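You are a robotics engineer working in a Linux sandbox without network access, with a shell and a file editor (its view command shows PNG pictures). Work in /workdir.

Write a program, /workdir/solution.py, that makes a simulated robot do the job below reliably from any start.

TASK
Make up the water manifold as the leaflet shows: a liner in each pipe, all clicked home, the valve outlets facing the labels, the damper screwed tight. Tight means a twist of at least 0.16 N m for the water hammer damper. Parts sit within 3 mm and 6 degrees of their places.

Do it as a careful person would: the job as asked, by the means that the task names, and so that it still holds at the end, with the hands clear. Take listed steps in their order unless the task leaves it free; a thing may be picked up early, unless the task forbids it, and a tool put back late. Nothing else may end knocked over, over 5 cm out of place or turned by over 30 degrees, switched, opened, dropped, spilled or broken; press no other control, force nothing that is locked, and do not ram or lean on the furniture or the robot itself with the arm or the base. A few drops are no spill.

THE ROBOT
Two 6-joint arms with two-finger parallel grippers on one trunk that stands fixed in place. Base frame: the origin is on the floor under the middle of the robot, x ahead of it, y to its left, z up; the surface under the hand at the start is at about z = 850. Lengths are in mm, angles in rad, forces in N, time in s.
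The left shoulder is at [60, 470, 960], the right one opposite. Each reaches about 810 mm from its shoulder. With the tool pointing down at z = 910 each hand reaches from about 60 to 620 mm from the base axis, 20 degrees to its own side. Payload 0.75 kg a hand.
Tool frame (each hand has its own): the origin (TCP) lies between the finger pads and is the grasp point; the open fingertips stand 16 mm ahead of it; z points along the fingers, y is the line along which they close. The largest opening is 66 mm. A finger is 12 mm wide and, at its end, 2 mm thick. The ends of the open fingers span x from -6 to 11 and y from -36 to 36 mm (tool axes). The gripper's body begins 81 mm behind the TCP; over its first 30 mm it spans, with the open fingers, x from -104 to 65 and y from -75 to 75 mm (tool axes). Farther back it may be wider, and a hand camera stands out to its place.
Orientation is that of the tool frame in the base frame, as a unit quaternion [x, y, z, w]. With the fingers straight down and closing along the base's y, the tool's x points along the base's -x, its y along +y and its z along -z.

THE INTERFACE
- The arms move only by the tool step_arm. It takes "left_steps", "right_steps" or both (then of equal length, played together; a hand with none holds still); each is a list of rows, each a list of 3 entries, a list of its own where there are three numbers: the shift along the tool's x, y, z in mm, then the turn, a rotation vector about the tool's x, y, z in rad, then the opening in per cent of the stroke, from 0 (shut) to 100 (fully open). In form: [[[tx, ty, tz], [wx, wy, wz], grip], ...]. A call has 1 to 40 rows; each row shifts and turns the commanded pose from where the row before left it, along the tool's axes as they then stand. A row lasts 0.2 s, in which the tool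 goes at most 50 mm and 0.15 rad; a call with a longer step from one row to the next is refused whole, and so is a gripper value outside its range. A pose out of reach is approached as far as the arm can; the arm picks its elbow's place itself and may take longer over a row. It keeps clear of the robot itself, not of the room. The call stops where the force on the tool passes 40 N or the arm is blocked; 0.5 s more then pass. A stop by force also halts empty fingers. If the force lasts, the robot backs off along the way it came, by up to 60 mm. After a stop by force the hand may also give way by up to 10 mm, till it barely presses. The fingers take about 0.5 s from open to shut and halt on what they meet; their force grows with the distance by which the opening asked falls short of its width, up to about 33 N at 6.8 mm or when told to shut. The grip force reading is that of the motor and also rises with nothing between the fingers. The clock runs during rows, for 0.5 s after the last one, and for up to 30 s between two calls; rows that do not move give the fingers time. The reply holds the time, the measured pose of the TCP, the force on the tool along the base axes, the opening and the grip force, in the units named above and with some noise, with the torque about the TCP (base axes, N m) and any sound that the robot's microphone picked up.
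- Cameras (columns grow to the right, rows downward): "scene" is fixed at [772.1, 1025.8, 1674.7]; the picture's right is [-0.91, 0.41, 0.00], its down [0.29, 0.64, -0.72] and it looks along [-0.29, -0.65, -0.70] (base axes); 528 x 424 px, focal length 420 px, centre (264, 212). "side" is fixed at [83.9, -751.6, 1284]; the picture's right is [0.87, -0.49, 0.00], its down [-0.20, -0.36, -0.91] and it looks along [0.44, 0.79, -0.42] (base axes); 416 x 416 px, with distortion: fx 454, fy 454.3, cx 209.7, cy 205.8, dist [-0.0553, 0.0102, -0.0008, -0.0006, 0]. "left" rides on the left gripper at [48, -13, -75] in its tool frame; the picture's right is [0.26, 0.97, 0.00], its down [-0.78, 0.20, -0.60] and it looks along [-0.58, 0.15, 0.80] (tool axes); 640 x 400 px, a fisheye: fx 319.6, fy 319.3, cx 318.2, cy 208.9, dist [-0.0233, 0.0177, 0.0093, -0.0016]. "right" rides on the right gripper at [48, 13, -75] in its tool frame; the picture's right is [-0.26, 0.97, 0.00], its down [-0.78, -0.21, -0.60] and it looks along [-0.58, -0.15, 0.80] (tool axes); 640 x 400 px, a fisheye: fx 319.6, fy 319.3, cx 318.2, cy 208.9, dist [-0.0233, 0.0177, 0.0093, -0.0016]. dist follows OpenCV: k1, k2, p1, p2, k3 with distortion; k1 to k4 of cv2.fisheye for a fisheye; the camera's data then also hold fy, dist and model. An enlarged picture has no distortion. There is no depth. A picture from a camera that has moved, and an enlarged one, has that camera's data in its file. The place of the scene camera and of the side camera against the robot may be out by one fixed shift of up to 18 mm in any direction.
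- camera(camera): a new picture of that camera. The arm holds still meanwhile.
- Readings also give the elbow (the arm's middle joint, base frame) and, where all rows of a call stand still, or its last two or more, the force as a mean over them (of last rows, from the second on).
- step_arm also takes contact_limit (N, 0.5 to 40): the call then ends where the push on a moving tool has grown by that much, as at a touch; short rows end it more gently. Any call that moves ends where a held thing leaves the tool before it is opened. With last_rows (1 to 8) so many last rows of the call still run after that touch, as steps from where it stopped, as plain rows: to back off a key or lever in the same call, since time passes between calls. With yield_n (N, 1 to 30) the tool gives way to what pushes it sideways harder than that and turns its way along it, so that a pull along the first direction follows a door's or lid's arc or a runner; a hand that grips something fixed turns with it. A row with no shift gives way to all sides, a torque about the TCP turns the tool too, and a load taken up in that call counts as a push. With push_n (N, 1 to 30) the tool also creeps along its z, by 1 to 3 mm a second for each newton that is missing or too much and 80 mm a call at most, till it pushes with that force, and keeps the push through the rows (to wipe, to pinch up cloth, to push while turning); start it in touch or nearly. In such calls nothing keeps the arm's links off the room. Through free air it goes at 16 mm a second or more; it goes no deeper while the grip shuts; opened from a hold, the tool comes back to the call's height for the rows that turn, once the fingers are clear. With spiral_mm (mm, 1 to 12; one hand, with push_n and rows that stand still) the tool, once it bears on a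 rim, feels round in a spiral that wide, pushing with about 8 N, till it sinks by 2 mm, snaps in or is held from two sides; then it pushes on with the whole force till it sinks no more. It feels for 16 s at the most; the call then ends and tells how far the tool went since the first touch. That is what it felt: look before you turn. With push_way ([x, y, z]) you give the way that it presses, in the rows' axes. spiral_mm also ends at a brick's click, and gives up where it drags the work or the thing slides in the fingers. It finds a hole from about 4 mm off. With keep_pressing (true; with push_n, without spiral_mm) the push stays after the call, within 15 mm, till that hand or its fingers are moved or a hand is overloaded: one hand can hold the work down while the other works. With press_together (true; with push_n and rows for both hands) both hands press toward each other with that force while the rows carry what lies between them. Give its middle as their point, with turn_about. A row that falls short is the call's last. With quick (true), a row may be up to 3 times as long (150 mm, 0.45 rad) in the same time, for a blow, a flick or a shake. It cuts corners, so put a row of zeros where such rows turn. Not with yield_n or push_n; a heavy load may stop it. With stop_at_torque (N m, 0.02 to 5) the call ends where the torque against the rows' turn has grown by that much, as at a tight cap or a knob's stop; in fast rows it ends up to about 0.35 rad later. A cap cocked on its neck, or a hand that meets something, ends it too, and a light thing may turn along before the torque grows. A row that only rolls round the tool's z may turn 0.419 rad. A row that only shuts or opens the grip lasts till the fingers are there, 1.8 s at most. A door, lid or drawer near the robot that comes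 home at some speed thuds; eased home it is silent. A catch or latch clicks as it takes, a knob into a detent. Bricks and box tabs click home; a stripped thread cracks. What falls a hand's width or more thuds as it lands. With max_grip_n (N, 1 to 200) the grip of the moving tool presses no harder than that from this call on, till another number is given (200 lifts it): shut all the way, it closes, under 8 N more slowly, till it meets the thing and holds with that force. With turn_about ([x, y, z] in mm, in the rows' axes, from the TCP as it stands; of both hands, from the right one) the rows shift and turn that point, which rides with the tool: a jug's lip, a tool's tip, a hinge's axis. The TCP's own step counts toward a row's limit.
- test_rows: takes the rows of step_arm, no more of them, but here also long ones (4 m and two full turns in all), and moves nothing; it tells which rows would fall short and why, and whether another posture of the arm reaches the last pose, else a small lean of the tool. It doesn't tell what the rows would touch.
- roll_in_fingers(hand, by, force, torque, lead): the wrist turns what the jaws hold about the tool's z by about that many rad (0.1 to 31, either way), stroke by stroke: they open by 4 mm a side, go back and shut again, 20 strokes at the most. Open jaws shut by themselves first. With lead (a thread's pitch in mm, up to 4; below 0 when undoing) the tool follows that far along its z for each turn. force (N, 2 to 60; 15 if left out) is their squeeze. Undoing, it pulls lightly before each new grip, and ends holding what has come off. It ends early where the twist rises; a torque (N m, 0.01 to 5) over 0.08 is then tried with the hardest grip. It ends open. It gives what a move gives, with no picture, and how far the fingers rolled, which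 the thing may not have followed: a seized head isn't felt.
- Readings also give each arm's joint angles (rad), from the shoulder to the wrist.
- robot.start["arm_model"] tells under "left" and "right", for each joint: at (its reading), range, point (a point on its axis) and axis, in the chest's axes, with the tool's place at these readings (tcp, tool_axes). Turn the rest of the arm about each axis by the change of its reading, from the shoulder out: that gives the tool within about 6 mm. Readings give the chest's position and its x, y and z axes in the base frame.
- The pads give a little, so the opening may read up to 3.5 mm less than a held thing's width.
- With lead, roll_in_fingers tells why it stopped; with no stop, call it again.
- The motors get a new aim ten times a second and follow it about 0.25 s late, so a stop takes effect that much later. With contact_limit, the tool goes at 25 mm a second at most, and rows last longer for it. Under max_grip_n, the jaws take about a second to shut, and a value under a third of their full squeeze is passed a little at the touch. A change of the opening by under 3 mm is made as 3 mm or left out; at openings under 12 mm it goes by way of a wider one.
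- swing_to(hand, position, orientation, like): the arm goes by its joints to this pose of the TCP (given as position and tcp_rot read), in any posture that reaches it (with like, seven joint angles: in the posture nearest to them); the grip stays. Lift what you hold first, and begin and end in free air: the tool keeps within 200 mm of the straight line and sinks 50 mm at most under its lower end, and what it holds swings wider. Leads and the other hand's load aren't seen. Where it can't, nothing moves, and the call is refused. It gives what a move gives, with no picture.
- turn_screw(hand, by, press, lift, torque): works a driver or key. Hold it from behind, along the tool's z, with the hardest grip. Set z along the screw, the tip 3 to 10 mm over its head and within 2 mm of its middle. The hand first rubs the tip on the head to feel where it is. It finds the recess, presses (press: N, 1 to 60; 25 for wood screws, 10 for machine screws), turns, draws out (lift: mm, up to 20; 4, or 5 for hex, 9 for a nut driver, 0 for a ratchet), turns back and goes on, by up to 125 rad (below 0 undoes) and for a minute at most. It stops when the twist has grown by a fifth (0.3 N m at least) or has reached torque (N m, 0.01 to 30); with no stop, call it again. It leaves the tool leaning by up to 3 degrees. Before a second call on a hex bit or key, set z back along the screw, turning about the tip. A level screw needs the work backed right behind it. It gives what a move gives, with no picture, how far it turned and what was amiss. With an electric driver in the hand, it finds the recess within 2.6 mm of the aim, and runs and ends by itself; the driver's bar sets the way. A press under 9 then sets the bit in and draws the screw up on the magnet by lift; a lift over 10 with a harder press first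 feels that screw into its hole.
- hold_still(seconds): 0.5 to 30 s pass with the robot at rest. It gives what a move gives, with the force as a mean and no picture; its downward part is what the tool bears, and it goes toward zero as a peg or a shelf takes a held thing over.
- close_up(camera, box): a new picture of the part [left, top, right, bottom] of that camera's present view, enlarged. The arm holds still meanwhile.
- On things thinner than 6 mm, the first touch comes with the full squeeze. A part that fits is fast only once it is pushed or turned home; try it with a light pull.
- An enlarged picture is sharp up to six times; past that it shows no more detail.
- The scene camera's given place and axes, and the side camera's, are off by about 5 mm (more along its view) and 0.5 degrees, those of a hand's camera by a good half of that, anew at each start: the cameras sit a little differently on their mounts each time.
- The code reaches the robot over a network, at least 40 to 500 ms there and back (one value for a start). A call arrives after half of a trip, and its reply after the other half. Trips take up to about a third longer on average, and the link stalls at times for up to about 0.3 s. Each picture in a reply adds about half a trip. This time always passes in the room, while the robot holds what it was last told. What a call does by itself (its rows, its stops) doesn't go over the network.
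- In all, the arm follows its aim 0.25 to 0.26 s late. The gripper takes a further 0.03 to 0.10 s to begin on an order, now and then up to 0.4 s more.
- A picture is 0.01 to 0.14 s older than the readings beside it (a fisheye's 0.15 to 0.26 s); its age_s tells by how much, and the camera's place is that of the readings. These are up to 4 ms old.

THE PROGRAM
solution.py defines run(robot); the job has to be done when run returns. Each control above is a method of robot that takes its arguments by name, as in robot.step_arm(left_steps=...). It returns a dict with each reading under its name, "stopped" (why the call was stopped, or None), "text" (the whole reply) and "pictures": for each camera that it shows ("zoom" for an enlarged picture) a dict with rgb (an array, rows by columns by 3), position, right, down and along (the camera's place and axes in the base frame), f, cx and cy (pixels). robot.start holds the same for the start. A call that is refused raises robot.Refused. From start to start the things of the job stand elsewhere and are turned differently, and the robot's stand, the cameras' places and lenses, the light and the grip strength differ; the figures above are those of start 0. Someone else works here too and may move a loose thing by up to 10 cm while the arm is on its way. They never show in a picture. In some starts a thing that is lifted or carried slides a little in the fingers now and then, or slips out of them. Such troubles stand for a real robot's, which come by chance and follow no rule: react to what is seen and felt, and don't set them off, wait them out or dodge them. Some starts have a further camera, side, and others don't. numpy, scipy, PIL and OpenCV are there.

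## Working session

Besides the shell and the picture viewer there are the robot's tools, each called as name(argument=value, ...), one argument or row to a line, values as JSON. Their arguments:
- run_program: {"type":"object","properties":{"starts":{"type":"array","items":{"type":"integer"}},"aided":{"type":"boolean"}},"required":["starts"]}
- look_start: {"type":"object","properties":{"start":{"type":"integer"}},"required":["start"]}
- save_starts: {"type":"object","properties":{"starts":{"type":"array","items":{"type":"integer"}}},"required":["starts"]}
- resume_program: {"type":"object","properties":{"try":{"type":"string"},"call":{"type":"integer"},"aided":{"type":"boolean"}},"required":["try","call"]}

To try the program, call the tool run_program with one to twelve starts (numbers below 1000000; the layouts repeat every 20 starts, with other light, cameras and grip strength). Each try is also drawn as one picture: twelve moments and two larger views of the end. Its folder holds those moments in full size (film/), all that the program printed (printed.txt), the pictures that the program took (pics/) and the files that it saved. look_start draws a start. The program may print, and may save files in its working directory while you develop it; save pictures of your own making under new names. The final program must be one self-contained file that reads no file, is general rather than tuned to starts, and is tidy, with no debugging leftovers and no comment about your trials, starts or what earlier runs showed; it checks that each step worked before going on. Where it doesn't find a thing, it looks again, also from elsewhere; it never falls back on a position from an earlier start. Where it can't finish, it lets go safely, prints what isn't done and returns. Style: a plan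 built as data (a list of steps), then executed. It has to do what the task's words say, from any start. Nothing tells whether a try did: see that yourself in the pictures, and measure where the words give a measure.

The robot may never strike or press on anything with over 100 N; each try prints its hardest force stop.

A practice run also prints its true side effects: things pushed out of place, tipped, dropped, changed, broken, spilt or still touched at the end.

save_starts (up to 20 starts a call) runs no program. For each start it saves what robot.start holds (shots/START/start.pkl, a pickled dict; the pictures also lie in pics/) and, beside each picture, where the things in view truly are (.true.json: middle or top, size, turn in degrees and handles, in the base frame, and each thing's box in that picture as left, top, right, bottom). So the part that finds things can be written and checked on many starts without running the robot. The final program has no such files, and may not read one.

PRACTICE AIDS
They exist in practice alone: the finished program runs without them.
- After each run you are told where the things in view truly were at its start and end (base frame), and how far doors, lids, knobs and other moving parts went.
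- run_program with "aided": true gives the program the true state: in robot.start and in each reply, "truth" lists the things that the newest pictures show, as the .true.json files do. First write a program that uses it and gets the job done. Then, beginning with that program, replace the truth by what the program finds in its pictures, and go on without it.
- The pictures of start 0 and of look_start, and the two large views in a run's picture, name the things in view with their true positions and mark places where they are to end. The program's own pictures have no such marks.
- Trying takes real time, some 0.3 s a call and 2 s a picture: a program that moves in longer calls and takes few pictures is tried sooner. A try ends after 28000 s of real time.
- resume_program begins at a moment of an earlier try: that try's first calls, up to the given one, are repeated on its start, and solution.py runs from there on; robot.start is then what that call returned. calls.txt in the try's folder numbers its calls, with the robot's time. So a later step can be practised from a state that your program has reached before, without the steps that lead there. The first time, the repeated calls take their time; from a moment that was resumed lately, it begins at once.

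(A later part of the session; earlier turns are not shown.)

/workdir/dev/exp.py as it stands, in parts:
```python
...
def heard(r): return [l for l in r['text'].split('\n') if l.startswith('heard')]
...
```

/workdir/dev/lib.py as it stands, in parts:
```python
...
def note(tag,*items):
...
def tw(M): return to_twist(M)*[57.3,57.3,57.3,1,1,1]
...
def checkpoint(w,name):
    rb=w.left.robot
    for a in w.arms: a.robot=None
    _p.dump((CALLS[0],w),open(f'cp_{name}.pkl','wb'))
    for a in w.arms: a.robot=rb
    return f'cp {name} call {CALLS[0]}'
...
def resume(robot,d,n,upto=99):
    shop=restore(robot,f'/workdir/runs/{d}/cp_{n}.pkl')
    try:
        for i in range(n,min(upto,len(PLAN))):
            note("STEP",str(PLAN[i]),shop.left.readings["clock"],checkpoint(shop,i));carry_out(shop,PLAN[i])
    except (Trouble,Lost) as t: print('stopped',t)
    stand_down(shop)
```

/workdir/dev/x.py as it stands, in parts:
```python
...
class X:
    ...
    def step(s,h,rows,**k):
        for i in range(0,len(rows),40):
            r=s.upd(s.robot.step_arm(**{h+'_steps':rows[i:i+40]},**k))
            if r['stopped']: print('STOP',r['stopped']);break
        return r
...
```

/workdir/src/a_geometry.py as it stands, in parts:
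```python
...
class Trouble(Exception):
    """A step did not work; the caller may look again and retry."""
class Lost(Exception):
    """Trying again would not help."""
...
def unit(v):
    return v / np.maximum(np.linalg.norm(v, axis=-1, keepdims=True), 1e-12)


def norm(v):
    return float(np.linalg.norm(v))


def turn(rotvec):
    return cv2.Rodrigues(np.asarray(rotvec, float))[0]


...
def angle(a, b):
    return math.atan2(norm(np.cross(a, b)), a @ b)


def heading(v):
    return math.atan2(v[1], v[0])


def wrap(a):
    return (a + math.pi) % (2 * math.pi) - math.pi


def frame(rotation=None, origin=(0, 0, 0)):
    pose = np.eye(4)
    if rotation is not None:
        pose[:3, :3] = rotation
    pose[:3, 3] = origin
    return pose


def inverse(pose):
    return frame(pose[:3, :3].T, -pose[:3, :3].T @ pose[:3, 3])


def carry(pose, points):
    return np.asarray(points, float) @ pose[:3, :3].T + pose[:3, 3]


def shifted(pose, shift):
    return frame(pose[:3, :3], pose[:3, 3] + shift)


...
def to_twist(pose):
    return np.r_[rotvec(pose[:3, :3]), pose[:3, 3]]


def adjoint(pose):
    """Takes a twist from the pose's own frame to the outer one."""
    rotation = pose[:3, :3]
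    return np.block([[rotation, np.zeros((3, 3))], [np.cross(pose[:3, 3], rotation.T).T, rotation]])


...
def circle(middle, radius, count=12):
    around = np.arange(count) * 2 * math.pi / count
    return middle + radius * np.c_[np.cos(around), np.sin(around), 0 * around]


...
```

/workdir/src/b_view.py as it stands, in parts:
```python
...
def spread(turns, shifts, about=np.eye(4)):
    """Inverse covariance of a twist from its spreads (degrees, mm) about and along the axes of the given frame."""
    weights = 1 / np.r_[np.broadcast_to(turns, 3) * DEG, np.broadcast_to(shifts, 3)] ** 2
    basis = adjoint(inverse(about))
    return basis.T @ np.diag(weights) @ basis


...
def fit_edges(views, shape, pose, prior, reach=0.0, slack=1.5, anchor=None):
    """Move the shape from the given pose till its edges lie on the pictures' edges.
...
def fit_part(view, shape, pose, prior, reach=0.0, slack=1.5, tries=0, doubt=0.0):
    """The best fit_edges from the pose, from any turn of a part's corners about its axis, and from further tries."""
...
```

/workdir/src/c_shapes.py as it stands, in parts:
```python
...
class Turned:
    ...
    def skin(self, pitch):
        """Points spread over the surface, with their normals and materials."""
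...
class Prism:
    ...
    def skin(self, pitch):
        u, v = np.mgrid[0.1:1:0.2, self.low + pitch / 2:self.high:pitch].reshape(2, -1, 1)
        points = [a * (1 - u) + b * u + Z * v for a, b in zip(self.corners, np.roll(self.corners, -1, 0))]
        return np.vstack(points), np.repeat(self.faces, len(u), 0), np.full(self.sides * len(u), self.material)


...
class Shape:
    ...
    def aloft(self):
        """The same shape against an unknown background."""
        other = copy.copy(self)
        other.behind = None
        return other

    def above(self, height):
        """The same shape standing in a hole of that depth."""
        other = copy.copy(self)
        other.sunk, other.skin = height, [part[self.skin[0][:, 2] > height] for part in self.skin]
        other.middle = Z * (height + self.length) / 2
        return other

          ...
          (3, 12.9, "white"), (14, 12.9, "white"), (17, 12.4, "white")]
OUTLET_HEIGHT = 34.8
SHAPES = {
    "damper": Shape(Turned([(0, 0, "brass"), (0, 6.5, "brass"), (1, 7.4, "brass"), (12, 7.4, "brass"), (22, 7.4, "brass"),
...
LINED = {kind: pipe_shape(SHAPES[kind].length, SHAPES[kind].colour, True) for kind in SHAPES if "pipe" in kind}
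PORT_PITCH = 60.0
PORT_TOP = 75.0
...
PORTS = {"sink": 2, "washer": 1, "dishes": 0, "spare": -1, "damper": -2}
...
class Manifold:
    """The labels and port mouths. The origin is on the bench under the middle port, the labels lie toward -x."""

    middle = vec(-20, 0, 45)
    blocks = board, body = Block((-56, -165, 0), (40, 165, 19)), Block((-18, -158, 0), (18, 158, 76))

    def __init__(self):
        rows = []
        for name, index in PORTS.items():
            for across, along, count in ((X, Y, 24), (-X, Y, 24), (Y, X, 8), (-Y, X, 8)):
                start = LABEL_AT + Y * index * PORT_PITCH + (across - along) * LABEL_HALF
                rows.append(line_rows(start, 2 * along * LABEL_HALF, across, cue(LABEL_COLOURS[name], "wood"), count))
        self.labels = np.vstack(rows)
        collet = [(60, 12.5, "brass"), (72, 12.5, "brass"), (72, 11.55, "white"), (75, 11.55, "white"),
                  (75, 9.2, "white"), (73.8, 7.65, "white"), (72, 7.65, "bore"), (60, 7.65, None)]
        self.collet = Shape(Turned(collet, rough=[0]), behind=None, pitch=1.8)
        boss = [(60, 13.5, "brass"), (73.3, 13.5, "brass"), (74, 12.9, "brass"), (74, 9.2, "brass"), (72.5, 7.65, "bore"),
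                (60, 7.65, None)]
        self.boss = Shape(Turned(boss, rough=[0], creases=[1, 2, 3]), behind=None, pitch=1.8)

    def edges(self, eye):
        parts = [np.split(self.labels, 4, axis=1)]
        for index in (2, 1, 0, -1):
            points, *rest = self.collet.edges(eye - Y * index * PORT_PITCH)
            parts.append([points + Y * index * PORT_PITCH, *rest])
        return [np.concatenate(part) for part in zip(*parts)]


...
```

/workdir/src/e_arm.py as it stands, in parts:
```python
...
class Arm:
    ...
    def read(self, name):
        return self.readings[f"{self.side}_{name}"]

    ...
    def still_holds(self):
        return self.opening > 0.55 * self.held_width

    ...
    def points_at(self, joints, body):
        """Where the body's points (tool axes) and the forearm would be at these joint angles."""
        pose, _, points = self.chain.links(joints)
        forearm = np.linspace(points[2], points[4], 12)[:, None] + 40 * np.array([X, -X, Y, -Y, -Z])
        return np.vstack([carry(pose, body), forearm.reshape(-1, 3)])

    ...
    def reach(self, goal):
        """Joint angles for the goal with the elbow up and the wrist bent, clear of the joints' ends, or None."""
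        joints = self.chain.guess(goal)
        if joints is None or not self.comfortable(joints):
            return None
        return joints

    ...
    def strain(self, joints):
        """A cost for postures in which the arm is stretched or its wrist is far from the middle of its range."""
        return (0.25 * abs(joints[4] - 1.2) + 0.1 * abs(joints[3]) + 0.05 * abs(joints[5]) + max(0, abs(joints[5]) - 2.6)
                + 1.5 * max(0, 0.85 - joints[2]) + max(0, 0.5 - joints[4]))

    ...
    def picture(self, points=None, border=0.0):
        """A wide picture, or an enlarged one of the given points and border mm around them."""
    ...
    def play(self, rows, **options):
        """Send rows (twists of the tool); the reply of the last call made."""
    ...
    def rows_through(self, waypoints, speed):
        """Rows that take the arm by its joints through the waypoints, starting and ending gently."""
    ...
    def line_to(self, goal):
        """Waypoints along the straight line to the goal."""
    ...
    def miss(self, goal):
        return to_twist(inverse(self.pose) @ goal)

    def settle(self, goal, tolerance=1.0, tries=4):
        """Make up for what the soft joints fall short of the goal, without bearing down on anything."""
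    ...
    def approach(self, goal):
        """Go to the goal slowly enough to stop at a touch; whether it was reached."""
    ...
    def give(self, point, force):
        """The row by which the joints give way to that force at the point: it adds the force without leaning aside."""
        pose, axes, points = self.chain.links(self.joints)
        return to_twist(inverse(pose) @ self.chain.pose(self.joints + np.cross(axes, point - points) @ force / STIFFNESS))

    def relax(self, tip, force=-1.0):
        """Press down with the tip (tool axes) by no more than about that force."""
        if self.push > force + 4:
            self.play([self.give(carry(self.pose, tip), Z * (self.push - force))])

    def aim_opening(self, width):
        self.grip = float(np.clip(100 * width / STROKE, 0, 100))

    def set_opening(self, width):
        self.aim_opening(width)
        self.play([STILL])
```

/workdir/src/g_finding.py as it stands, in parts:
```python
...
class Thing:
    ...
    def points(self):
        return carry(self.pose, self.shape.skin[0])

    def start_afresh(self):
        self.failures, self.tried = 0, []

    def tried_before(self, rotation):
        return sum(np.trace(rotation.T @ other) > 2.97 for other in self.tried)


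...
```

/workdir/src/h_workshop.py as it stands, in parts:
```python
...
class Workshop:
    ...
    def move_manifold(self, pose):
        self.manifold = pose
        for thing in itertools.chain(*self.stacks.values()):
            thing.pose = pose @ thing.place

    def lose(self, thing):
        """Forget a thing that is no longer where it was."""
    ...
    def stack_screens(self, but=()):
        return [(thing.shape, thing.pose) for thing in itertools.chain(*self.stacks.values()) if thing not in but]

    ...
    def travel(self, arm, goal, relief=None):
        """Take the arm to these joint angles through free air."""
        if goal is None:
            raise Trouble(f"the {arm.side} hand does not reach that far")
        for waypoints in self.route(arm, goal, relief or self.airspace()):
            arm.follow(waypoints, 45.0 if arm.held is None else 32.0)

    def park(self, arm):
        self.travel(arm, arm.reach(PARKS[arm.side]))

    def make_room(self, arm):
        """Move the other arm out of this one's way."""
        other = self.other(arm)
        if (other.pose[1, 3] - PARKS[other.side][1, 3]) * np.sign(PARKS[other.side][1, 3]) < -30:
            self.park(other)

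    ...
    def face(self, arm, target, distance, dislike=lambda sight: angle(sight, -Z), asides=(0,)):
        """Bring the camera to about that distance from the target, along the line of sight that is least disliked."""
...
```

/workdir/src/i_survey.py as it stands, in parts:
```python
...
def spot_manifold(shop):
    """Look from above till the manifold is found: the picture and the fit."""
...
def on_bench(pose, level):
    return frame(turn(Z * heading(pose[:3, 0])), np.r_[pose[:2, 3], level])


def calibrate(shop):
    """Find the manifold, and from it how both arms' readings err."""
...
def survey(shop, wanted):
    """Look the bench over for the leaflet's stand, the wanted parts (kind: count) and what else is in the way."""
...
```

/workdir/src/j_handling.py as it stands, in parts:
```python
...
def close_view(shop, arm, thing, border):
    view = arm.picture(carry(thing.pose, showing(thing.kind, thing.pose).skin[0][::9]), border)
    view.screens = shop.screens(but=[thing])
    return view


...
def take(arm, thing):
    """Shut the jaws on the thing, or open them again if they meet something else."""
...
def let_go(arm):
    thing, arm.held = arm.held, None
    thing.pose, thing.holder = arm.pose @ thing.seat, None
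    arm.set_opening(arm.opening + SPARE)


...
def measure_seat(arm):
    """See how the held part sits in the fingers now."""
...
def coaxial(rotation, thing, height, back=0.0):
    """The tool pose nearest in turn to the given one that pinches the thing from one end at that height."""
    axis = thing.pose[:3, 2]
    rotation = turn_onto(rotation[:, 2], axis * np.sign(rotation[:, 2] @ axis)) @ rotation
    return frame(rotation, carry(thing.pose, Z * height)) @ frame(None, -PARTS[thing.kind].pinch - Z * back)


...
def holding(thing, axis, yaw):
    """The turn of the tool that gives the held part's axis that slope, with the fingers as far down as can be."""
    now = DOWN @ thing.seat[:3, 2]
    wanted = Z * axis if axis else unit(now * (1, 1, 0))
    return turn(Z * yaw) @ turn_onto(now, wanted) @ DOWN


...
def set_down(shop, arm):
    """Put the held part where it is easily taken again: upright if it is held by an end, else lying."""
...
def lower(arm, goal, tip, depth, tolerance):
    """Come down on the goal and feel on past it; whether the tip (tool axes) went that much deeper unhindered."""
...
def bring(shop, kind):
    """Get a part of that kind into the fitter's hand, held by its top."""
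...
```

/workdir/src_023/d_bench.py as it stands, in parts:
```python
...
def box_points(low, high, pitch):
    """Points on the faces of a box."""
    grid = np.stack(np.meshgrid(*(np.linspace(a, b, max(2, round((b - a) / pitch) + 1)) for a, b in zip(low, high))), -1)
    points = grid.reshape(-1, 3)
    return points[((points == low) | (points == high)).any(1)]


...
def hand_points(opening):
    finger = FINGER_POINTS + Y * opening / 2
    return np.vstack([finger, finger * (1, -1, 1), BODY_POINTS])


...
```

```bash
cd /workdir; cat > src/k_fitting.py <<'E'


# ---------------------------------------------------------------- fitting parts

TIGHT = 0.21        # N m beyond the joint's friction; at least 0.16 is asked
WRIST_WOUND, WRIST_SPENT = 2.7, -1.6    # the last joint's angle at the start and at the end of a screwing stroke


def over_port(manifold, port, height):
    return carry(manifold, (0, PORTS[port] * PORT_PITCH, height))


def fitter_for(shop, spot):
    """The arm that reaches that spot with its fingers straight down, the left one if both do."""
    return next((arm for arm in shop.arms
                 if arm.reach(frame(turn(Z * heading(spot - arm.chain.points[1])) @ DOWN, spot)) is not None), None)


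def find_manifold_again(shop):
    shop.move_manifold(on_bench(spot_manifold(shop)[1].pose, shop.level))


def nearer_place(shop, port):
    """A pose for the manifold, close to its present one and clear of other things, in which a hand reaches the port."""
    crowding, options = shop.crowding(but=[MANIFOLD]), []
    board = box_points(MANIFOLD.board.low + Z * 6, MANIFOLD.board.high - Z * 11, 4)
    for x, y, yaw in itertools.product(range(-36, 1, 4), range(-24, 25, 4), range(-8, 9, 2)):
        pose = shop.manifold @ frame(turn(Z * yaw * DEG), (x, y, 0))
        if fitter_for(shop, over_port(pose, port, PORT_TOP + 105)) is not None and carry(pose, board)[:, 0].min() > FRONT_EDGE:
            options.append((crowding(carry(pose, board)) + math.hypot(x, y) / 12 + abs(y) / 20 + abs(yaw) / 5, pose))
    if not options:
        raise Lost(f"no hand reaches the {port} port")
    return min(options, key=lambda option: option[0])[1]


def slide_manifold(shop, pose):
    """Take the manifold by its tube between two ports and draw it to the given pose."""
    arm, crowding, options = shop.left, shop.crowding(but=[MANIFOLD]), []
    for yaw in (math.pi / 2, -math.pi / 2):
        grip = shop.manifold @ frame(turn(Z * yaw) @ DOWN, MANIFOLD.HANDHOLD)
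        joints = arm.reach(shifted(grip, Z * 60))
        if joints is not None:
            options.append((crowding(carry(grip, hand_points(STROKE))) + arm.strain(joints), grip, joints))
    if not options:
        raise Lost("the manifold is out of reach")
    _, grip, joints = min(options, key=lambda option: option[0])
    shop.make_room(arm)
    arm.aim_opening(50)
    shop.travel(arm, joints)
    if arm.approach(grip):
        arm.set_opening(0)
        start, goal, sent = arm.pose, pose @ inverse(shop.manifold) @ arm.pose, np.zeros(6)
        for _ in range(9):
            row = arm.miss(goal) * (0, 0, 1, 1, 1, 0)
            row /= max(1, norm(row[3:]) / 8)
            note("draw", arm.miss(goal)[3:], arm.miss(goal)[:3] / DEG, arm.read("contact_force"), arm.opening)
            if norm(row[3:]) < 2.5 or arm.play([row])["stopped"]:
                break
            sent += row
        arm.play([(to_twist(inverse(start) @ arm.pose) - sent) * (0, 0, 1, 1, 1, 0)])
        arm.set_opening(50)
    arm.rise(60)
    find_manifold_again(shop)
    note("drawn", tw(inverse(pose) @ shop.manifold))


def choose_fitter(shop, port):
    """Settle which hand works on that port, after drawing the manifold nearer if neither reaches it."""
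    for _ in range(4):
        fitter = fitter_for(shop, over_port(shop.manifold, port, PORT_TOP + 85))
        if fitter is not None:
            shop.fitter = fitter
            return
        if any(arm.held for arm in shop.arms):
            set_down(shop, next(arm for arm in shop.arms if arm.held))
        slide_manifold(shop, nearer_place(shop, port))
    raise Lost(f"no hand reaches the {port} port")


def mouth_height(stack):
    return stack[-1].place[2, 3] + stack[-1].shape.length if stack else PORT_TOP


def target_of(shop, port):
    """The shape and pose of what the next part on that port goes into or onto."""
    stack = shop.stacks[port]
    if not stack:
        return MANIFOLD.boss if port == "damper" else MANIFOLD.collet, shop.manifold @ frame(None, Y * PORTS[port] * PORT_PITCH)
    if stack[-1].kind == "liner":
        return LINED[stack[0].kind].above(stack[0].shape.length - 12), stack[0].pose
    return stack[-1].shape.aloft().above(stack[-1].shape.length - (30 if stack[-1].kind == "valve" else 12)), stack[-1].pose


def upright_tool(shop, thing, yaw, foot):
    """The tool pose that holds the part upright with its foot there; a valve's outlet faces the labels."""
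    if thing.kind == "valve":
        yaw = heading(-shop.manifold[:3, 0]) - heading(holding(thing, 1, 0) @ thing.seat[:3, 0])
    rotation = holding(thing, 1, yaw)
    return frame(rotation, foot - rotation @ thing.seat[:3, 3])


def best_yaw(shop, port, thing, mouth):
    """How to turn the hand for fitting, and joint angles from which the camera sees the target past the held part."""
    arm, depth, options = shop.fitter, PARTS[thing.kind].depth, []
    crowding, body = shop.crowding(but=shop.stacks[port]), hand_points(arm.opening + SPARE)
    for yaw, (rise, extra) in itertools.product(np.arange(0, 360, 360 if thing.kind == "valve" else 15) * DEG, ((25, 0), (13, 1))):
        tool = upright_tool(shop, thing, yaw, mouth)
        aside = unit(tool[:3, 0] * (1, 1, 0)) * (30 if thing.kind == "valve" else 10 + thing.shape.radius)
        postures = [arm.reach(shifted(tool, shift)) for shift in (-Z * depth, Z * rise - aside, Z * 9)]
        if all(joints is not None for joints in postures) and np.ptp(postures, axis=0).max() < 1:
            cost = extra + sum(crowding(arm.points_at(joints, body)) for joints in postures[:2]) + arm.strain(postures[0])
            cost += -0.3 * postures[0][5] if thing.kind == "damper" else 0.1 * abs(wrap(yaw))
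            options.append((cost + 0.6 * thing.tried_before(tool[:3, :3]), yaw, postures[1]))
    if not options:
        thing.failures = 2
        raise Trouble(f"the {thing.kind} cannot be brought to its place as it is held")
    note("yaw", min(options, key=lambda option: option[0])[1] / DEG, min(option[0] for option in options))
    return min(options, key=lambda option: option[0])[1:]


def start_in(shop, port, thing):
    """Bring the held part's foot into or onto its place; the tool pose with the foot at the mouth."""
    arm, stack = shop.fitter, shop.stacks[port]
    mouth = over_port(shop.manifold, port, mouth_height(stack))
    yaw, joints = best_yaw(shop, port, thing, mouth)
    shop.make_room(arm)
    shop.travel(arm, joints)
    measure_seat(arm)
    shape, pose = target_of(shop, port)
    view = arm.picture(circle(mouth, 14 if thing.kind == "liner" else 20), 4)
    view.screens = [(thing.shape, thing.pose), *shop.stack_screens(but=stack)]
    at_mouth = frame(None, carry(inverse(pose), mouth))
    fit = fit_part(view, shape, pose, spread((0.4, 0.4, 3), (3, 3, 0.8), at_mouth), 6, tries=6)
    note("target", view, fit, shape, tw(inverse(pose @ at_mouth) @ fit.pose @ at_mouth))
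    goal = upright_tool(shop, thing, yaw, (fit.pose @ at_mouth)[:3, 3])
    thing.tried.append(goal[:3, :3])
    if fit.support < 0.4:
        find_manifold_again(shop)
        raise Trouble(f"the place for the {thing.kind} was not where it had been")
    if not lower(arm, goal, thing.seat[:3, 3], 3.8, 0.6):
        thing.failures += len(thing.tried) > 1
        arm.rise(20, 10)
        raise Trouble(f"the {thing.kind} met the rim")
    thing.place = frame(turn(Z * math.pi), over_port(np.eye(4), port, mouth_height(stack) - PARTS[thing.kind].depth))
    thing.start_afresh()
    stack.append(thing)
    return goal


def leave_in_place(shop, arm):
    thing = arm.held
    arm.relax(thing.seat[:3, 3])
    let_go(arm)
    thing.pose = shop.manifold @ thing.place
    arm.rise(45)


def press(arm, goal, tip, most, snaps):
    """Push the tip (tool axes) straight down from the goal, harder by steps, till a further snap is heard."""
    for _ in range(16):
        if arm.snaps > snaps or arm.push > most - 2:
            break
        point = carry(arm.pose, tip)
        row = 0.3 * arm.miss(shifted(goal, Z * (point - carry(goal, tip))[2])) + arm.give(point, -Z * min(5, most - arm.push))
        reply = arm.play([row])
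        note("press", carry(arm.pose, tip) - carry(goal, tip), arm.read("contact_force"), arm.snaps - snaps)
        if reply["stopped"]:
            break


def sink(arm, goal, depth):
    arm.play(arm.rows_through(arm.line_to(shifted(goal, -Z * depth)), 8) + [STILL])


def press_on(shop, port, thing):
    """Fit a push-fit part and press it till it snaps."""
    arm, snaps = shop.fitter, shop.fitter.snaps
    goal = start_in(shop, port, thing)
    sink(arm, goal, PARTS[thing.kind].depth - 4)
    press(arm, goal, thing.seat[:3, 3], 34, snaps)
    leave_in_place(shop, arm)
    thing.fast = arm.snaps > snaps


def drop_in(shop, port, thing):
    """Put a liner into its pipe as far as the fingers can follow; it slides home by itself."""
    arm = shop.fitter
    goal = start_in(shop, port, thing)
    sink(arm, goal, max((goal[:3, :3] @ (FINGERTIPS - thing.seat[:3, 3]))[2] - 4, 6))
    leave_in_place(shop, arm)


def push_home(shop, thing):
    """Press a part that is not yet home down with the fingertips."""
    arm, snaps = shop.fitter, shop.fitter.snaps
    height, opening = (VALVE_SHOULDER, 10) if thing.kind == "valve" else (thing.shape.length, 0)
    crowding, body, options = shop.crowding(but=[thing]), hand_points(opening), []
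    for yaw in np.arange(0, 360, 30) * DEG:
        goal = frame(turn(Z * yaw) @ DOWN, carry(thing.pose, Z * height)) @ frame(None, -FINGERTIPS)
        joints = arm.reach(shifted(goal, Z * 25))
        if joints is not None:
            options.append((crowding(carry(shifted(goal, Z * 8), body)) + arm.strain(joints), goal, joints))
    if not options:
        raise Trouble(f"the top of the {thing.kind} is out of reach")
    _, goal, joints = min(options, key=lambda option: option[0])
    shop.make_room(arm)
    arm.aim_opening(opening)
    shop.travel(arm, joints)
    lower(arm, goal, FINGERTIPS, 1, 0.8)
    press(arm, goal, FINGERTIPS, 38, snaps)
    arm.relax(FINGERTIPS)
    arm.rise(35)
    thing.fast |= arm.snaps > snaps


def roll(arm, axis, by, **options):
    """Turn the tool clockwise about the z axis of the given frame (tool axes)."""
    return arm.play([adjoint(axis) @ np.r_[-Z * by, 0, 0, 0], STILL], **options)


def screw_stroke(arm, axis, twists):
    """Turn the held damper as far as the wrist goes, with a light push; whether it became tight."""
    arm.play([arm.give(carry(arm.pose, arm.held.seat[:3, 3]), -Z * max(0, 9 - arm.push))])
    for _ in range(6):
        if arm.joints[5] < WRIST_SPENT:
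            break
        stopped = roll(arm, axis, 0.9, stop_at_torque=0.15)["stopped"]
        note("roll", arm.joints[5], arm.pose[:3, 3], arm.read("contact_force"), arm.read("torque"), bool(stopped))
        if not stopped:
            twists.append(arm.read("torque")[2])
        elif tighten(arm, axis, np.median(twists) if twists else 0.08):
            return True
    return False


def tighten(arm, axis, friction):
    """Turn on in small steps; whether the twist rose to TIGHT and stayed there."""
    firm = 0
    for _ in range(10):
        roll(arm, axis, 0.045)
        firm += arm.read("torque")[2] > friction + TIGHT
        note("tighten", arm.joints[5], arm.read("torque")[2], friction)
        if firm == 3:
            return True
    return False


def screw_in(shop, port, thing):
    """Start the damper in its port, then screw it home."""
    start_in(shop, port, thing)
    screw_stroke(shop.fitter, thing.seat, [])
    leave_in_place(shop, shop.fitter)
    thing.pose = shifted(thing.pose, Z * 8)
    screw_home(shop, thing)


def screw_home(shop, thing):
    """Screw the damper tight stroke by stroke, each with a new look and a new grip on its axis."""
    arm, twists, height = shop.fitter, [], 52
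    joints = arm.reach(coaxial(DOWN, thing, height))
    if joints is None:
        raise Trouble("the damper is out of reach")
    shop.make_room(arm)
    arm.aim_opening(STROKE)
    shop.travel(arm, np.r_[joints[:5], WRIST_WOUND])
    for _ in range(9):
        view = close_view(shop, arm, thing, 8)
        fit = fit_part(view, thing.shape.aloft().above(13), thing.pose, spread((0.4, 0.4, 15), (3, 3, 2.5)), 6, tries=9)
        note("regrip", view, fit, thing.kind, fit.pose[:3, 3] - thing.pose[:3, 3], fit.pose[:3, 3] - carry(shop.manifold, thing.place[:3, 3]))
        if fit.support < 0.45:
            break
        thing.pose = frame(None, fit.pose[:3, 3])
        arm.settle(coaxial(arm.pose[:3, :3], thing, height), 0.7)
        take(arm, thing)
        thing.fast = screw_stroke(arm, frame(DOWN), twists)
        arm.relax(np.zeros(3))
        arm.held, thing.holder = None, None
        arm.set_opening(STROKE)
        if thing.fast:
            break
        roll(arm, frame(DOWN), arm.joints[5] - WRIST_WOUND)
    arm.rise(60)


# ---------------------------------------------------------------- checking

def look_at_port(shop, port, top):
    """Look at a port from the labels' side; the manifold's pose as this camera sees it."""
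    arm, along = shop.left, PORTS[port] * PORT_PITCH
    wanted = shop.manifold[:3, :3] @ unit(vec(0.55, -0.2, -0.8))
    arm.aim_opening(STROKE)
    shop.face(arm, carry(shop.manifold, (-10, along, 0.7 * top)), 150 + 0.6 * top, lambda sight: 2 * angle(sight, wanted), (0, -20, 20))
    middle = float(np.clip(along, -60, 60))
    view = arm.picture(carry(shop.manifold, [(x, middle + y, z) for x, z in ((-55, 18), (12, 75)) for y in (-90, 90)]), 8)
    view.screens = shop.stack_screens()
    base = fit_edges([view], MANIFOLD, shop.manifold, spread((0.5, 0.5, 2), (4, 4, 2)), 8, 2)
    note("base", view, base, tw(inverse(shop.manifold) @ base.pose))
    if base.support < 0.5:
        find_manifold_again(shop)
        raise Trouble("the manifold has moved")
    shop.move_manifold(on_bench(base.pose, shop.level))
    return base.pose


def measure_fitted(shop, port):
    """The twist by which the top part on that port is off its place, or None if it is not there."""
    stack = shop.stacks[port]
    thing = stack[-1]
    base = look_at_port(shop, port, mouth_height(stack))
    place = base @ thing.place
    hidden = PARTS[thing.kind].depth if thing is stack[0] or thing.kind == "liner" else -1
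    view = shop.left.picture(carry(place, thing.shape.above(hidden - 6).skin[0][::9]), 14)
    view.screens = shop.stack_screens(but=stack)
    fits = [fit_part(view, thing.shape.aloft().above(hidden - proud), shifted(place, Z * proud),
                     spread((1.2, 1.2, 6), (0.5, 0.5, 3)), doubt=0.004 * proud) for proud in (0, 4, 8, 12)]
    fit = max(fits, key=lambda fit: fit.support - fit.doubt)
    note("fitted", view, fit, thing.shape.above(hidden), thing.kind, tw(inverse(place) @ fit.pose), [round(f.support, 2) for f in fits], thing.fast)
    if thing.kind == "liner":
        lined, bare = (fit_part(view, shape.aloft().above(stack[0].shape.length - 6), base @ stack[0].place, spread(0.3, 0.8), 2, tries=6)
                       for shape in (LINED[stack[0].kind], stack[0].shape))
        note("lined", view, lined, LINED[stack[0].kind].above(stack[0].shape.length - 6), bare)
        if lined.support > max(bare.support, 0.6):
            return np.zeros(6)
        if bare.support > fit.support:
            return None
    return to_twist(inverse(place) @ fit.pose) if fit.support > 0.45 else None


def check(shop, step):
    """Make sure that the step's part sits in its place and is fast there; help it home if it is not."""
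    thing = shop.stacks[step.port][-1]
    off = measure_fitted(shop, step.port)
    if off is None:
        shop.lose(thing)
        raise Trouble(f"the {thing.kind} is not in its place")
    if off[5] < 3 and (thing.fast or thing.failures >= 2):
        if thing.kind == "valve" and abs(off[2]) > 6 * DEG:
            print(f"{step}: its outlet looks turned by {abs(off[2]) / DEG:.0f} degrees")
        return
    thing.failures += 1
    thing.pose = shifted(thing.pose, Z * off[5])
    step.remedy(shop, thing)
    raise Trouble(f"the {thing.kind} was not yet home")
E
cat > src/z_plan.py <<'E'


# ---------------------------------------------------------------- the plan

@dataclass(frozen=True)
class Step:
    part: str
    port: str
    action: object = press_on
    remedy: object = push_home      # for a part that is in its place but not yet home

    def __str__(self):
        return f"{self.part} on the {self.port} port"


# The leaflet's stages in their order; within a stage, in the order that leaves the hand most room.
PLAN = [
    Step("damper", "damper", screw_in, screw_home),
    Step("long pipe", "washer"),
    Step("short pipe", "sink"),
    Step("short pipe", "dishes"),
    Step("pipe stub", "spare"),
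    Step("liner", "sink", drop_in),
    Step("liner", "washer", drop_in),
    Step("liner", "dishes", drop_in),
    Step("liner", "spare", drop_in),
    Step("stop end", "spare"),
    Step("valve", "sink"),
    Step("valve", "dishes"),
    Step("valve", "washer"),
    Step("blue wheel", "sink"),
    Step("yellow wheel", "dishes"),
    Step("green wheel", "washer"),
]
LAST_CHECK = list({step.port: step for step in PLAN}.values())      # the top part of each port, once more
ATTEMPTS = 12


def take_stock(shop):
    """After a trouble: let go of a part that is in its place, and find out whether any other is still held."""
    for arm in shop.arms:
        if arm.held is not None and arm.held.place is not None:
            leave_in_place(shop, arm)
        elif arm.held is not None:
            arm.play([STILL] * 3)
            if not arm.still_holds():
                shop.lose(arm.held)
                arm.set_opening(arm.held_width + SPARE)


def carry_out(shop, step):
    """Do one step and check it, with new attempts after a trouble."""
    stack = shop.stacks[step.port]
    for _ in range(ATTEMPTS):
        try:
            take_stock(shop)
            choose_fitter(shop, step.port)
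            if not stack or stack[-1].kind != step.part:
                step.action(shop, step.port, bring(shop, step.part))
            return check(shop, step)
        except Trouble as trouble:
            print(f"{step}: {trouble}")
            note("TROUBLE", str(step), str(trouble))
    raise Lost(f"{ATTEMPTS} attempts at the {step} failed")


def stand_down(shop):
    """Put down what is held and take the hands away."""
    for arm in shop.arms:
        try:
            take_stock(shop)
            if arm.held is not None:
                set_down(shop, arm)
            shop.park(arm)
        except (Trouble, Lost) as trouble:
            print(f"the {arm.side} hand could not be put away: {trouble}")


def run(robot):
    shop, todo = Workshop(robot), PLAN + LAST_CHECK
    try:
        calibrate(shop)
        survey(shop, Counter(step.part for step in PLAN))
        while todo:
            note("STEP", str(todo[0]), shop.left.readings["clock"], checkpoint(shop, len(PLAN + LAST_CHECK) - len(todo)))
            carry_out(shop, todo[0])
            todo.pop(0)
    except (Trouble, Lost) as trouble:
        print(f"stopped: {trouble}")
    stand_down(shop)
    print("not done: " + "; ".join(dict.fromkeys(map(str, todo))) if todo else "all steps are done")
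E
python3 - <<'E'
import re
p='src/c_shapes.py';s=open(p).read()
s=s.replace('''    middle = vec(-20, 0, 45)
    blocks = board''','''    HANDHOLD = vec(0, -30, 52)      # the tool's place for a grip on the tube between two ports
    middle = vec(-20, 0, 45)
    blocks = board''')
s=s.replace('OUTLET_HEIGHT = 34.8\n','OUTLET_HEIGHT, VALVE_SHOULDER = 34.8, 49.9\n')
open(p,'w').write(s)
p='dev/lib.py';s=open(p).read()
s=s.replace('''        for i in range(n,min(upto,len(PLAN))):
            note("STEP",str(PLAN[i]),shop.left.readings["clock"],checkpoint(shop,i));carry_out(shop,PLAN[i])''','''        P=PLAN+LAST_CHECK
        for i in range(n,min(upto,len(P))):
            note("STEP",str(P[i]),shop.left.readings["clock"],checkpoint(shop,i));carry_out(shop,P[i])''')
open(p,'w').write(s)
E
python3 -c "
import sys;sys.path.insert(0,'dev')
from lib import *
print('ok')"; python3 -m pyflakes --version; cat src/*.py > /tmp/all.py; python3 -m pyflakes /tmp/all.py 2>/dev/null | grep -v "'note'" | head
```

```text
ok
python3.13: No module named pyflakes
```

run_program(
  starts=[0,1,3,9,12,8],
  aided=true,
)

```text
start 0: the program ran to its end; ended at 1788 s after 1329 calls; force stops 4, the hardest at 43 N; side effects: none; picture: runs/025_start0/film.png
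truly, at the start (base frame, mm): brass manifold middle [319.0, 145.0, 887.0], turned -95.0 degrees; pipe liner middle [410.0, 156.0, 863.0], turned 29.0 degrees; pipe liner middle [405.0, 259.0, 863.0], turned -145.0 degrees; pipe liner middle [503.0, 159.0, 863.0], turned -51.0 degrees; pipe liner middle [464.0, 165.0, 863.0], turned 20.0 degrees; short pipe middle [352.0, 403.0, 898.0], turned -90.0 degrees; appliance valve middle [409.0, -61.0, 862.0], turned 99.0 degrees; blue handwheel middle [414.0, 95.0, 861.0], turned 179.0 degrees; long pipe middle [396.0, 403.0, 920.0], turned -90.0 degrees; appliance valve middle [282.0, -184.0, 862.0], turned 71.0 degrees; green handwheel middle [320.0, -373.0, 861.0], turned -109.0 degrees; short pipe middle [308.0, 403.0, 898.0], turned -90.0 degrees; appliance valve middle [376.0, -290.0, 862.0], turned 98.0 degrees; yellow handwheel middle [304.0, -86.0, 861.0], turned 0.0 degrees; pipe stub middle [418.0, 309.0, 857.0], turned 179.0 degrees; stop end middle [387.0, -374.0, 862.0], turned 106.0 degrees
truly, at the end (base frame, mm): brass manifold middle [319.0, 146.0, 887.0], turned -98.0 degrees; pipe liner middle [343.0, 264.0, 975.0], turned 132.0 degrees; pipe liner middle [319.0, 85.0, 949.0], turned -34.0 degrees; pipe liner middle [327.0, 145.0, 975.0], turned -33.0 degrees; pipe liner middle [335.0, 205.0, 1019.0], turned 16.0 degrees; short pipe middle [327.0, 145.0, 945.0], turned -174.0 degrees; appliance valve middle [327.0, 205.0, 1041.0], turned -98.0 degrees; blue handwheel middle [343.0, 264.0, 1030.0], turned -136.0 degrees; long pipe middle [335.0, 204.0, 967.0], turned 5.0 degrees; appliance valve middle [335.0, 265.0, 997.0], turned -99.0 degrees; green handwheel middle [335.0, 204.0, 1074.0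], turned -18.0 degrees; short pipe middle [343.0, 264.0, 945.0], turned 106.0 degrees; appliance valve middle [319.0, 146.0, 997.0], turned -98.0 degrees; yellow handwheel middle [327.0, 145.0, 1030.0], turned -14.0 degrees; pipe stub middle [319.0, 85.0, 932.0], turned -111.0 degrees; stop end middle [319.0, 85.0, 957.0], turned 143.0 degrees
long pipe on the washer port: the place for the long pipe was not where it had been
long pipe on the washer port: the place for the long pipe was not where it had been
long pipe on the washer port: the place for the long pipe was not where it had been
long pipe on the washer port: the place for the long pipe was not where it had been
long pipe on the washer port: the place for the long pipe was not where it had been
long pipe on the washer port: the place for the long pipe was not where it had been
long pipe on the washer port: the place for the long pipe was not where it had been
long pipe on the washer port: the place for the long pipe was not where it had been
long pipe on the washer port: the place for the long pipe was not where it had been
long pipe on the washer port: the place for the long pipe was not where it had been
short pipe on the sink port: the short pipe was not yet home
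liner on the sink port: the liner was not yet home
liner on the sink port: the liner was not yet home
liner on the washer port: the liner met the rim
liner on the washer port: the liner met the rim
liner on the washer port: the liner was not yet home
liner on the washer port: the liner was not yet home
liner on the dishes port: the liner was not yet home
liner on the dishes port: the liner was not yet home
liner on the spare port: the liner was not yet home
liner on the spare port: the liner was not yet home
all steps are done

start 1: the program ran to its end; ended at 1675 s after 1289 calls; force stops 3, the hardest at 41 N; side effects: none; picture: runs/025_start1/film.png
truly, at the start (base frame, mm): brass manifold middle [335.0, 180.0, 887.0], turned -90.0 degrees; pipe liner middle [471.0, 210.0, 863.0], turned 145.0 degrees; pipe liner middle [262.0, 250.0, 863.0], turned 155.0 degrees; pipe liner middle [441.0, 376.0, 863.0], turned -82.0 degrees; pipe liner middle [424.0, 166.0, 863.0], turned 63.0 degrees; short pipe middle [336.0, 452.0, 898.0], turned -88.0 degrees; appliance valve middle [399.0, -28.0, 862.0], turned 106.0 degrees; blue handwheel middle [425.0, 53.0, 861.0], turned -132.0 degrees; long pipe middle [380.0, 453.0, 920.0], turned -88.0 degrees; appliance valve middle [385.0, -321.0, 862.0], turned 121.0 degrees; green handwheel middle [260.0, -182.0, 861.0], turned 101.0 degrees; short pipe middle [292.0, 451.0, 898.0], turned -88.0 degrees; appliance valve middle [386.0, -192.0, 862.0], turned 54.0 degrees; yellow handwheel middle [249.0, -24.0, 861.0], turned 64.0 degrees; pipe stub middle [428.0, 280.0, 857.0], turned -178.0 degrees; stop end middle [273.0, -373.0, 862.0], turned -143.0 degrees
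truly, at the end (base frame, mm): brass manifold middle [334.0, 180.0, 887.0], turned -90.0 degrees; pipe liner middle [342.0, 300.0, 975.0], turned 164.0 degrees; pipe liner middle [342.0, 120.0, 949.0], turned 29.0 degrees; pipe liner middle [342.0, 240.0, 1019.0], turned -65.0 degrees; pipe liner middle [342.0, 180.0, 975.0], turned -33.0 degrees; short pipe middle [342.0, 180.0, 945.0], turned -157.0 degrees; appliance valve middle [334.0, 240.0, 1041.0], turned -90.0 degrees; blue handwheel middle [342.0, 300.0, 1030.0], turned 83.0 degrees; long pipe middle [342.0, 240.0, 967.0], turned 124.0 degrees; appliance valve middle [334.0, 180.0, 997.0], turned -91.0 degrees; green handwheel middle [342.0, 240.0, 1074.0], turned -154.0 degrees; short pipe middle [342.0, 300.0, 945.0], turned 108.0 degrees; appliance valve middle [334.0, 300.0, 997.0], turned -90.0 degrees; yellow handwheel middle [342.0, 180.0, 1030.0], turned 64.0 degrees; pipe stub middle [342.0, 120.0, 932.0], turned 105.0 degrees; stop end middle [342.0, 120.0, 957.0], turned -165.0 degrees
long pipe on the washer port: the place for the long pipe was not where it had been
short pipe on the dishes port: the short pipe met the rim
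short pipe on the dishes port: the short pipe was not yet home
liner on the sink port: the liner was not yet home
liner on the sink port: the liner was not yet home
liner on the washer port: the liner was not yet home
liner on the washer port: the liner was not yet home
liner on the dishes port: the liner was not yet home
liner on the dishes port: the liner was not yet home
liner on the spare port: the liner was not yet home
liner on the spare port: the liner was not yet home
blue wheel on the sink port: a finger met something beside the blue wheel
blue wheel on the sink port: the blue wheel is not where it was seen
blue wheel on the sink port: the blue wheel met the rim
all steps are done

start 3: the program ran to its end; ended at 1692 s after 1315 calls; force stops 5, the hardest at 43 N; side effects: none; picture: runs/025_start3/film.png
truly, at the start (base frame, mm): brass manifold middle [435.0, 232.0, 887.0], turned -89.0 degrees; pipe liner middle [542.0, 445.0, 863.0], turned -81.0 degrees; pipe liner middle [340.0, 206.0, 863.0], turned 66.0 degrees; pipe liner middle [514.0, 327.0, 863.0], turned -107.0 degrees; pipe liner middle [356.0, 301.0, 863.0], turned -66.0 degrees; short pipe middle [448.0, 492.0, 898.0], turned -94.0 degrees; appliance valve middle [447.0, -8.0, 862.0], turned -165.0 degrees; blue handwheel middle [375.0, -15.0, 861.0], turned -37.0 degrees; long pipe middle [492.0, 489.0, 920.0], turned -94.0 degrees; appliance valve middle [514.0, -40.0, 862.0], turned -139.0 degrees; green handwheel middle [499.0, -154.0, 861.0], turned 147.0 degrees; short pipe middle [404.0, 495.0, 898.0], turned -94.0 degrees; appliance valve middle [466.0, -224.0, 862.0], turned -61.0 degrees; yellow handwheel middle [371.0, -99.0, 861.0], turned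 178.0 degrees; pipe stub middle [541.0, 510.0, 857.0], turned -97.0 degrees; stop end middle [429.0, -135.0, 862.0], turned 100.0 degrees
truly, at the end (base frame, mm): brass manifold middle [433.0, 232.0, 887.0], turned -90.0 degrees; pipe liner middle [440.0, 293.0, 1019.0], turned -80.0 degrees; pipe liner middle [440.0, 352.0, 975.0], turned 19.0 degrees; pipe liner middle [441.0, 173.0, 949.0], turned -30.0 degrees; pipe liner middle [441.0, 233.0, 975.0], turned 9.0 degrees; short pipe middle [441.0, 232.0, 945.0], turned -48.0 degrees; appliance valve middle [432.0, 292.0, 1041.0], turned -90.0 degrees; blue handwheel middle [439.0, 352.0, 1030.0], turned 83.0 degrees; long pipe middle [440.0, 292.0, 967.0], turned -66.0 degrees; appliance valve middle [432.0, 233.0, 997.0], turned -90.0 degrees; green handwheel middle [173.0, -120.0, 59.0], turned -75.0 degrees; short pipe middle [440.0, 352.0, 945.0], turned 63.0 degrees; appliance valve middle [431.0, 352.0, 997.0], turned -90.0 degrees; yellow handwheel middle [440.0, 233.0, 1030.0], turned 176.0 degrees; pipe stub middle [441.0, 172.0, 932.0], turned -99.0 degrees; stop end middle [441.0, 172.0, 957.0], turned 29.0 degrees
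liner on the sink port: the liner was not yet home
liner on the sink port: the liner was not yet home
liner on the washer port: the liner was not yet home
liner on the washer port: the liner was not yet home
liner on the dishes port: the liner was not yet home
liner on the dishes port: the liner was not yet home
liner on the spare port: the liner was not yet home
liner on the spare port: the liner was not yet home
valve on the sink port: the right hand was stopped on its way
yellow wheel on the dishes port: a finger met something beside the yellow wheel
green wheel on the washer port: the green wheel is not where it was seen
green wheel on the washer port: the green wheel is not where it was seen
stopped: no green wheel was found
not done: green wheel on the washer port; damper on the damper port; blue wheel on the sink port; yellow wheel on the dishes port; stop end on the spare port

start 9: the program ran to its end; ended at 1275 s after 859 calls; force stops 2, the hardest at 41 N; side effects: none; picture: runs/025_start9/film.png
truly, at the start (base frame, mm): brass manifold middle [335.0, 130.0, 887.0], turned -90.0 degrees; pipe liner middle [440.0, 190.0, 863.0], turned -72.0 degrees; pipe liner middle [433.0, 63.0, 863.0], turned -161.0 degrees; pipe liner middle [257.0, 188.0, 863.0], turned -77.0 degrees; pipe liner middle [353.0, 433.0, 863.0], turned 114.0 degrees; short pipe middle [352.0, 403.0, 898.0], turned -90.0 degrees; appliance valve middle [243.0, 60.0, 862.0], turned 96.0 degrees; blue handwheel middle [324.0, -103.0, 861.0], turned -13.0 degrees; long pipe middle [396.0, 403.0, 920.0], turned -90.0 degrees; appliance valve middle [412.0, -95.0, 862.0], turned -23.0 degrees; green handwheel middle [261.0, -201.0, 861.0], turned 169.0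 degrees; short pipe middle [308.0, 403.0, 898.0], turned -90.0 degrees; appliance valve middle [309.0, -390.0, 862.0], turned 159.0 degrees; yellow handwheel middle [254.0, -82.0, 861.0], turned 123.0 degrees; pipe stub middle [439.0, 346.0, 857.0], turned -6.0 degrees; stop end middle [419.0, -194.0, 862.0], turned -13.0 degrees
truly, at the end (base frame, mm): brass manifold middle [332.0, 132.0, 887.0], turned -90.0 degrees; pipe liner middle [340.0, 253.0, 975.0], turned -107.0 degrees; pipe liner middle [340.0, 132.0, 975.0], turned -39.0 degrees; pipe liner middle [341.0, 192.0, 1019.0], turned 50.0 degrees; pipe liner middle [353.0, 433.0, 863.0], turned 114.0 degrees; short pipe middle [340.0, 132.0, 945.0], turned -51.0 degrees; appliance valve middle [243.0, 60.0, 862.0], turned 96.0 degrees; blue handwheel middle [324.0, -103.0, 861.0], turned -13.0 degrees; long pipe middle [340.0, 192.0, 967.0], turned -69.0 degrees; appliance valve middle [412.0, -95.0, 862.0], turned -23.0 degrees; green handwheel middle [261.0, -201.0, 861.0], turned 169.0 degrees; short pipe middle [340.0, 252.0, 945.0], turned 98.0 degrees; appliance valve middle [309.0, -390.0, 862.0], turned 159.0 degrees; yellow handwheel middle [254.0, -82.0, 861.0], turned 123.0 degrees; pipe stub middle [340.0, 72.0, 932.0], turned 68.0 degrees; stop end middle [419.0, -194.0, 862.0], turned -13.0 degrees
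liner on the sink port: the liner was not yet home
liner on the sink port: the liner was not yet home
liner on the washer port: a finger met something beside the liner
liner on the washer port: the liner was not yet home
liner on the washer port: the liner was not yet home
liner on the dishes port: the liner was not yet home
liner on the dishes port: the liner was not yet home
liner on the spare port: the jaws did not get the liner
liner on the spare port: the jaws did not get the liner
liner on the spare port: no hand gets at the liner
liner on the spare port: the liner is not where it was seen
liner on the spare port: the jaws did not get the liner
liner on the spare port: the liner does not look the same twice
liner on the spare port: no hand gets at the liner
liner on the spare port: the liner is not where it was seen
liner on the spare port: the jaws did not get the liner
liner on the spare port: the jaws did not get the liner
liner on the spare port: the jaws did not get the liner
liner on the spare port: no hand gets at the liner
stopped: 12 attempts at the liner on the spare port failed
not done: liner on the spare port; stop end on the spare port; valve on the sink port; valve on the dishes port; valve on the washer port; blue wheel on the sink port; yellow wheel on the dishes port; green wheel on the washer port; damper on the damper port

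start 12: the program ran to its end; ended at 544 s after 388 calls; force stops 0; side effects: none; picture: runs/025_start12/film.png
truly, at the start (base frame, mm): brass manifold middle [385.0, 130.0, 887.0], turned -90.0 degrees; pipe liner middle [285.0, 407.0, 863.0], turned 172.0 degrees; pipe liner middle [376.0, 350.0, 869.0], turned -91.0 degrees; pipe liner middle [294.0, 17.0, 863.0], turned 147.0 degrees; pipe liner middle [312.0, 215.0, 863.0], turned 108.0 degrees; short pipe middle [421.0, 406.0, 898.0], turned -91.0 degrees; appliance valve middle [472.0, -17.0, 862.0], turned 2.0 degrees; blue handwheel middle [477.0, 125.0, 861.0], turned 170.0 degrees; long pipe middle [465.0, 405.0, 920.0], turned -91.0 degrees; appliance valve middle [469.0, 55.0, 862.0], turned -126.0 degrees; green handwheel middle [307.0, -73.0, 861.0], turned -16.0 degrees; short pipe middle [377.0, 406.0, 898.0], turned -91.0 degrees; appliance valve middle [403.0, -382.0, 862.0], turned -171.0 degrees; yellow handwheel middle [483.0, 223.0, 861.0], turned 121.0 degrees; pipe stub middle [308.0, 295.0, 857.0], turned 15.0 degrees; stop end middle [468.0, -142.0, 862.0], turned -107.0 degrees
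truly, at the end (base frame, mm): brass manifold middle [372.0, 150.0, 887.0], turned -94.0 degrees; pipe liner middle [285.0, 407.0, 863.0], turned 172.0 degrees; pipe liner middle [376.0, 350.0, 869.0], turned -91.0 degrees; pipe liner middle [294.0, 17.0, 863.0], turned 147.0 degrees; pipe liner middle [312.0, 215.0, 863.0], turned 108.0 degrees; short pipe middle [421.0, 406.0, 898.0], turned -91.0 degrees; appliance valve middle [472.0, -17.0, 862.0], turned 2.0 degrees; blue handwheel middle [477.0, 125.0, 861.0], turned 170.0 degrees; long pipe middle [465.0, 405.0, 920.0], turned -91.0 degrees; appliance valve middle [469.0, 55.0, 862.0], turned -126.0 degrees; green handwheel middle [307.0, -73.0, 861.0], turned -16.0 degrees; short pipe middle [377.0, 406.0, 898.0], turned -91.0 degrees; appliance valve middle [403.0, -382.0, 862.0], turned -171.0 degrees; yellow handwheel middle [483.0, 223.0, 861.0], turned 121.0 degrees; pipe stub middle [303.0, 298.0, 857.0], turned 113.0 degrees; stop end middle [468.0, -142.0, 862.0], turned -107.0 degrees
damper on the damper port: the damper met the rim
stopped: no long pipe was found
not done: long pipe on the washer port; short pipe on the sink port; short pipe on the dishes port; pipe stub on the spare port; liner on the sink port; liner on the washer port; liner on the dishes port; liner on the spare port; stop end on the spare port; valve on the sink port; valve on the dishes port; valve on the washer port; blue wheel on the sink port; yellow wheel on the dishes port; green wheel on the washer port; damper on the damper port

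start 8: the program ran to its end; ended at 1881 s after 1995 calls; force stops 0; side effects: none; picture: runs/025_start8/film.png
truly, at the start (base frame, mm): brass manifold middle [335.0, 80.0, 887.0], turned -90.0 degrees; pipe liner middle [327.0, 283.0, 863.0], turned 50.0 degrees; pipe liner middle [229.0, 216.0, 863.0], turned 159.0 degrees; pipe liner middle [443.0, 359.0, 863.0], turned 168.0 degrees; pipe liner middle [422.0, 235.0, 863.0], turned -8.0 degrees; short pipe middle [347.0, 361.0, 898.0], turned -97.0 degrees; appliance valve middle [304.0, -169.0, 881.0], turned -49.0 degrees; blue handwheel middle [424.0, -81.0, 861.0], turned 92.0 degrees; long pipe middle [391.0, 355.0, 920.0], turned -97.0 degrees; appliance valve middle [390.0, -164.0, 862.0], turned 63.0 degrees; green handwheel middle [269.0, -253.0, 861.0], turned 81.0 degrees; short pipe middle [303.0, 367.0, 898.0], turned -97.0 degrees; appliance valve middle [353.0, -269.0, 862.0], turned -161.0 degrees; yellow handwheel middle [426.0, -12.0, 861.0], turned 38.0 degrees; pipe stub middle [436.0, 150.0, 857.0], turned 110.0 degrees; stop end middle [420.0, -305.0, 862.0], turned -135.0 degrees
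truly, at the end (base frame, mm): brass manifold middle [329.0, 78.0, 887.0], turned -93.0 degrees; pipe liner middle [327.0, 283.0, 863.0], turned 50.0 degrees; pipe liner middle [229.0, 216.0, 863.0], turned 159.0 degrees; pipe liner middle [443.0, 359.0, 863.0], turned 168.0 degrees; pipe liner middle [422.0, 235.0, 863.0], turned -8.0 degrees; short pipe middle [347.0, 361.0, 898.0], turned -97.0 degrees; appliance valve middle [304.0, -169.0, 881.0], turned -49.0 degrees; blue handwheel middle [424.0, -81.0, 861.0], turned 92.0 degrees; long pipe middle [391.0, 355.0, 920.0], turned -97.0 degrees; appliance valve middle [390.0, -164.0, 862.0], turned 63.0 degrees; green handwheel middle [269.0, -253.0, 861.0], turned 81.0 degrees; short pipe middle [303.0, 367.0, 898.0], turned -97.0 degrees; appliance valve middle [353.0, -269.0, 862.0], turned -161.0 degrees; yellow handwheel middle [426.0, -12.0, 861.0], turned 38.0 degrees; pipe stub middle [436.0, 150.0, 857.0], turned 110.0 degrees; stop end middle [420.0, -305.0, 862.0], turned -135.0 degrees
damper on the damper port: the damper is not where it was seen
damper on the damper port: the damper was not yet home
damper on the damper port: the damper was not yet home
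damper on the damper port: the damper was not yet home
damper on the damper port: the damper was not yet home
damper on the damper port: the damper was not yet home
damper on the damper port: the damper was not yet home
damper on the damper port: the damper was not yet home
damper on the damper port: the damper was not yet home
damper on the damper port: the damper was not yet home
damper on the damper port: the damper was not yet home
damper on the damper port: the damper was not yet home
stopped: 12 attempts at the damper on the damper port failed
not done: damper on the damper port; long pipe on the washer port; short pipe on the sink port; short pipe on the dishes port; pipe stub on the spare port; liner on the sink port; liner on the washer port; liner on the dishes port; liner on the spare port; stop end on the spare port; valve on the sink port; valve on the dishes port; valve on the washer port; blue wheel on the sink port; yellow wheel on the dishes port; green wheel on the washer port
```

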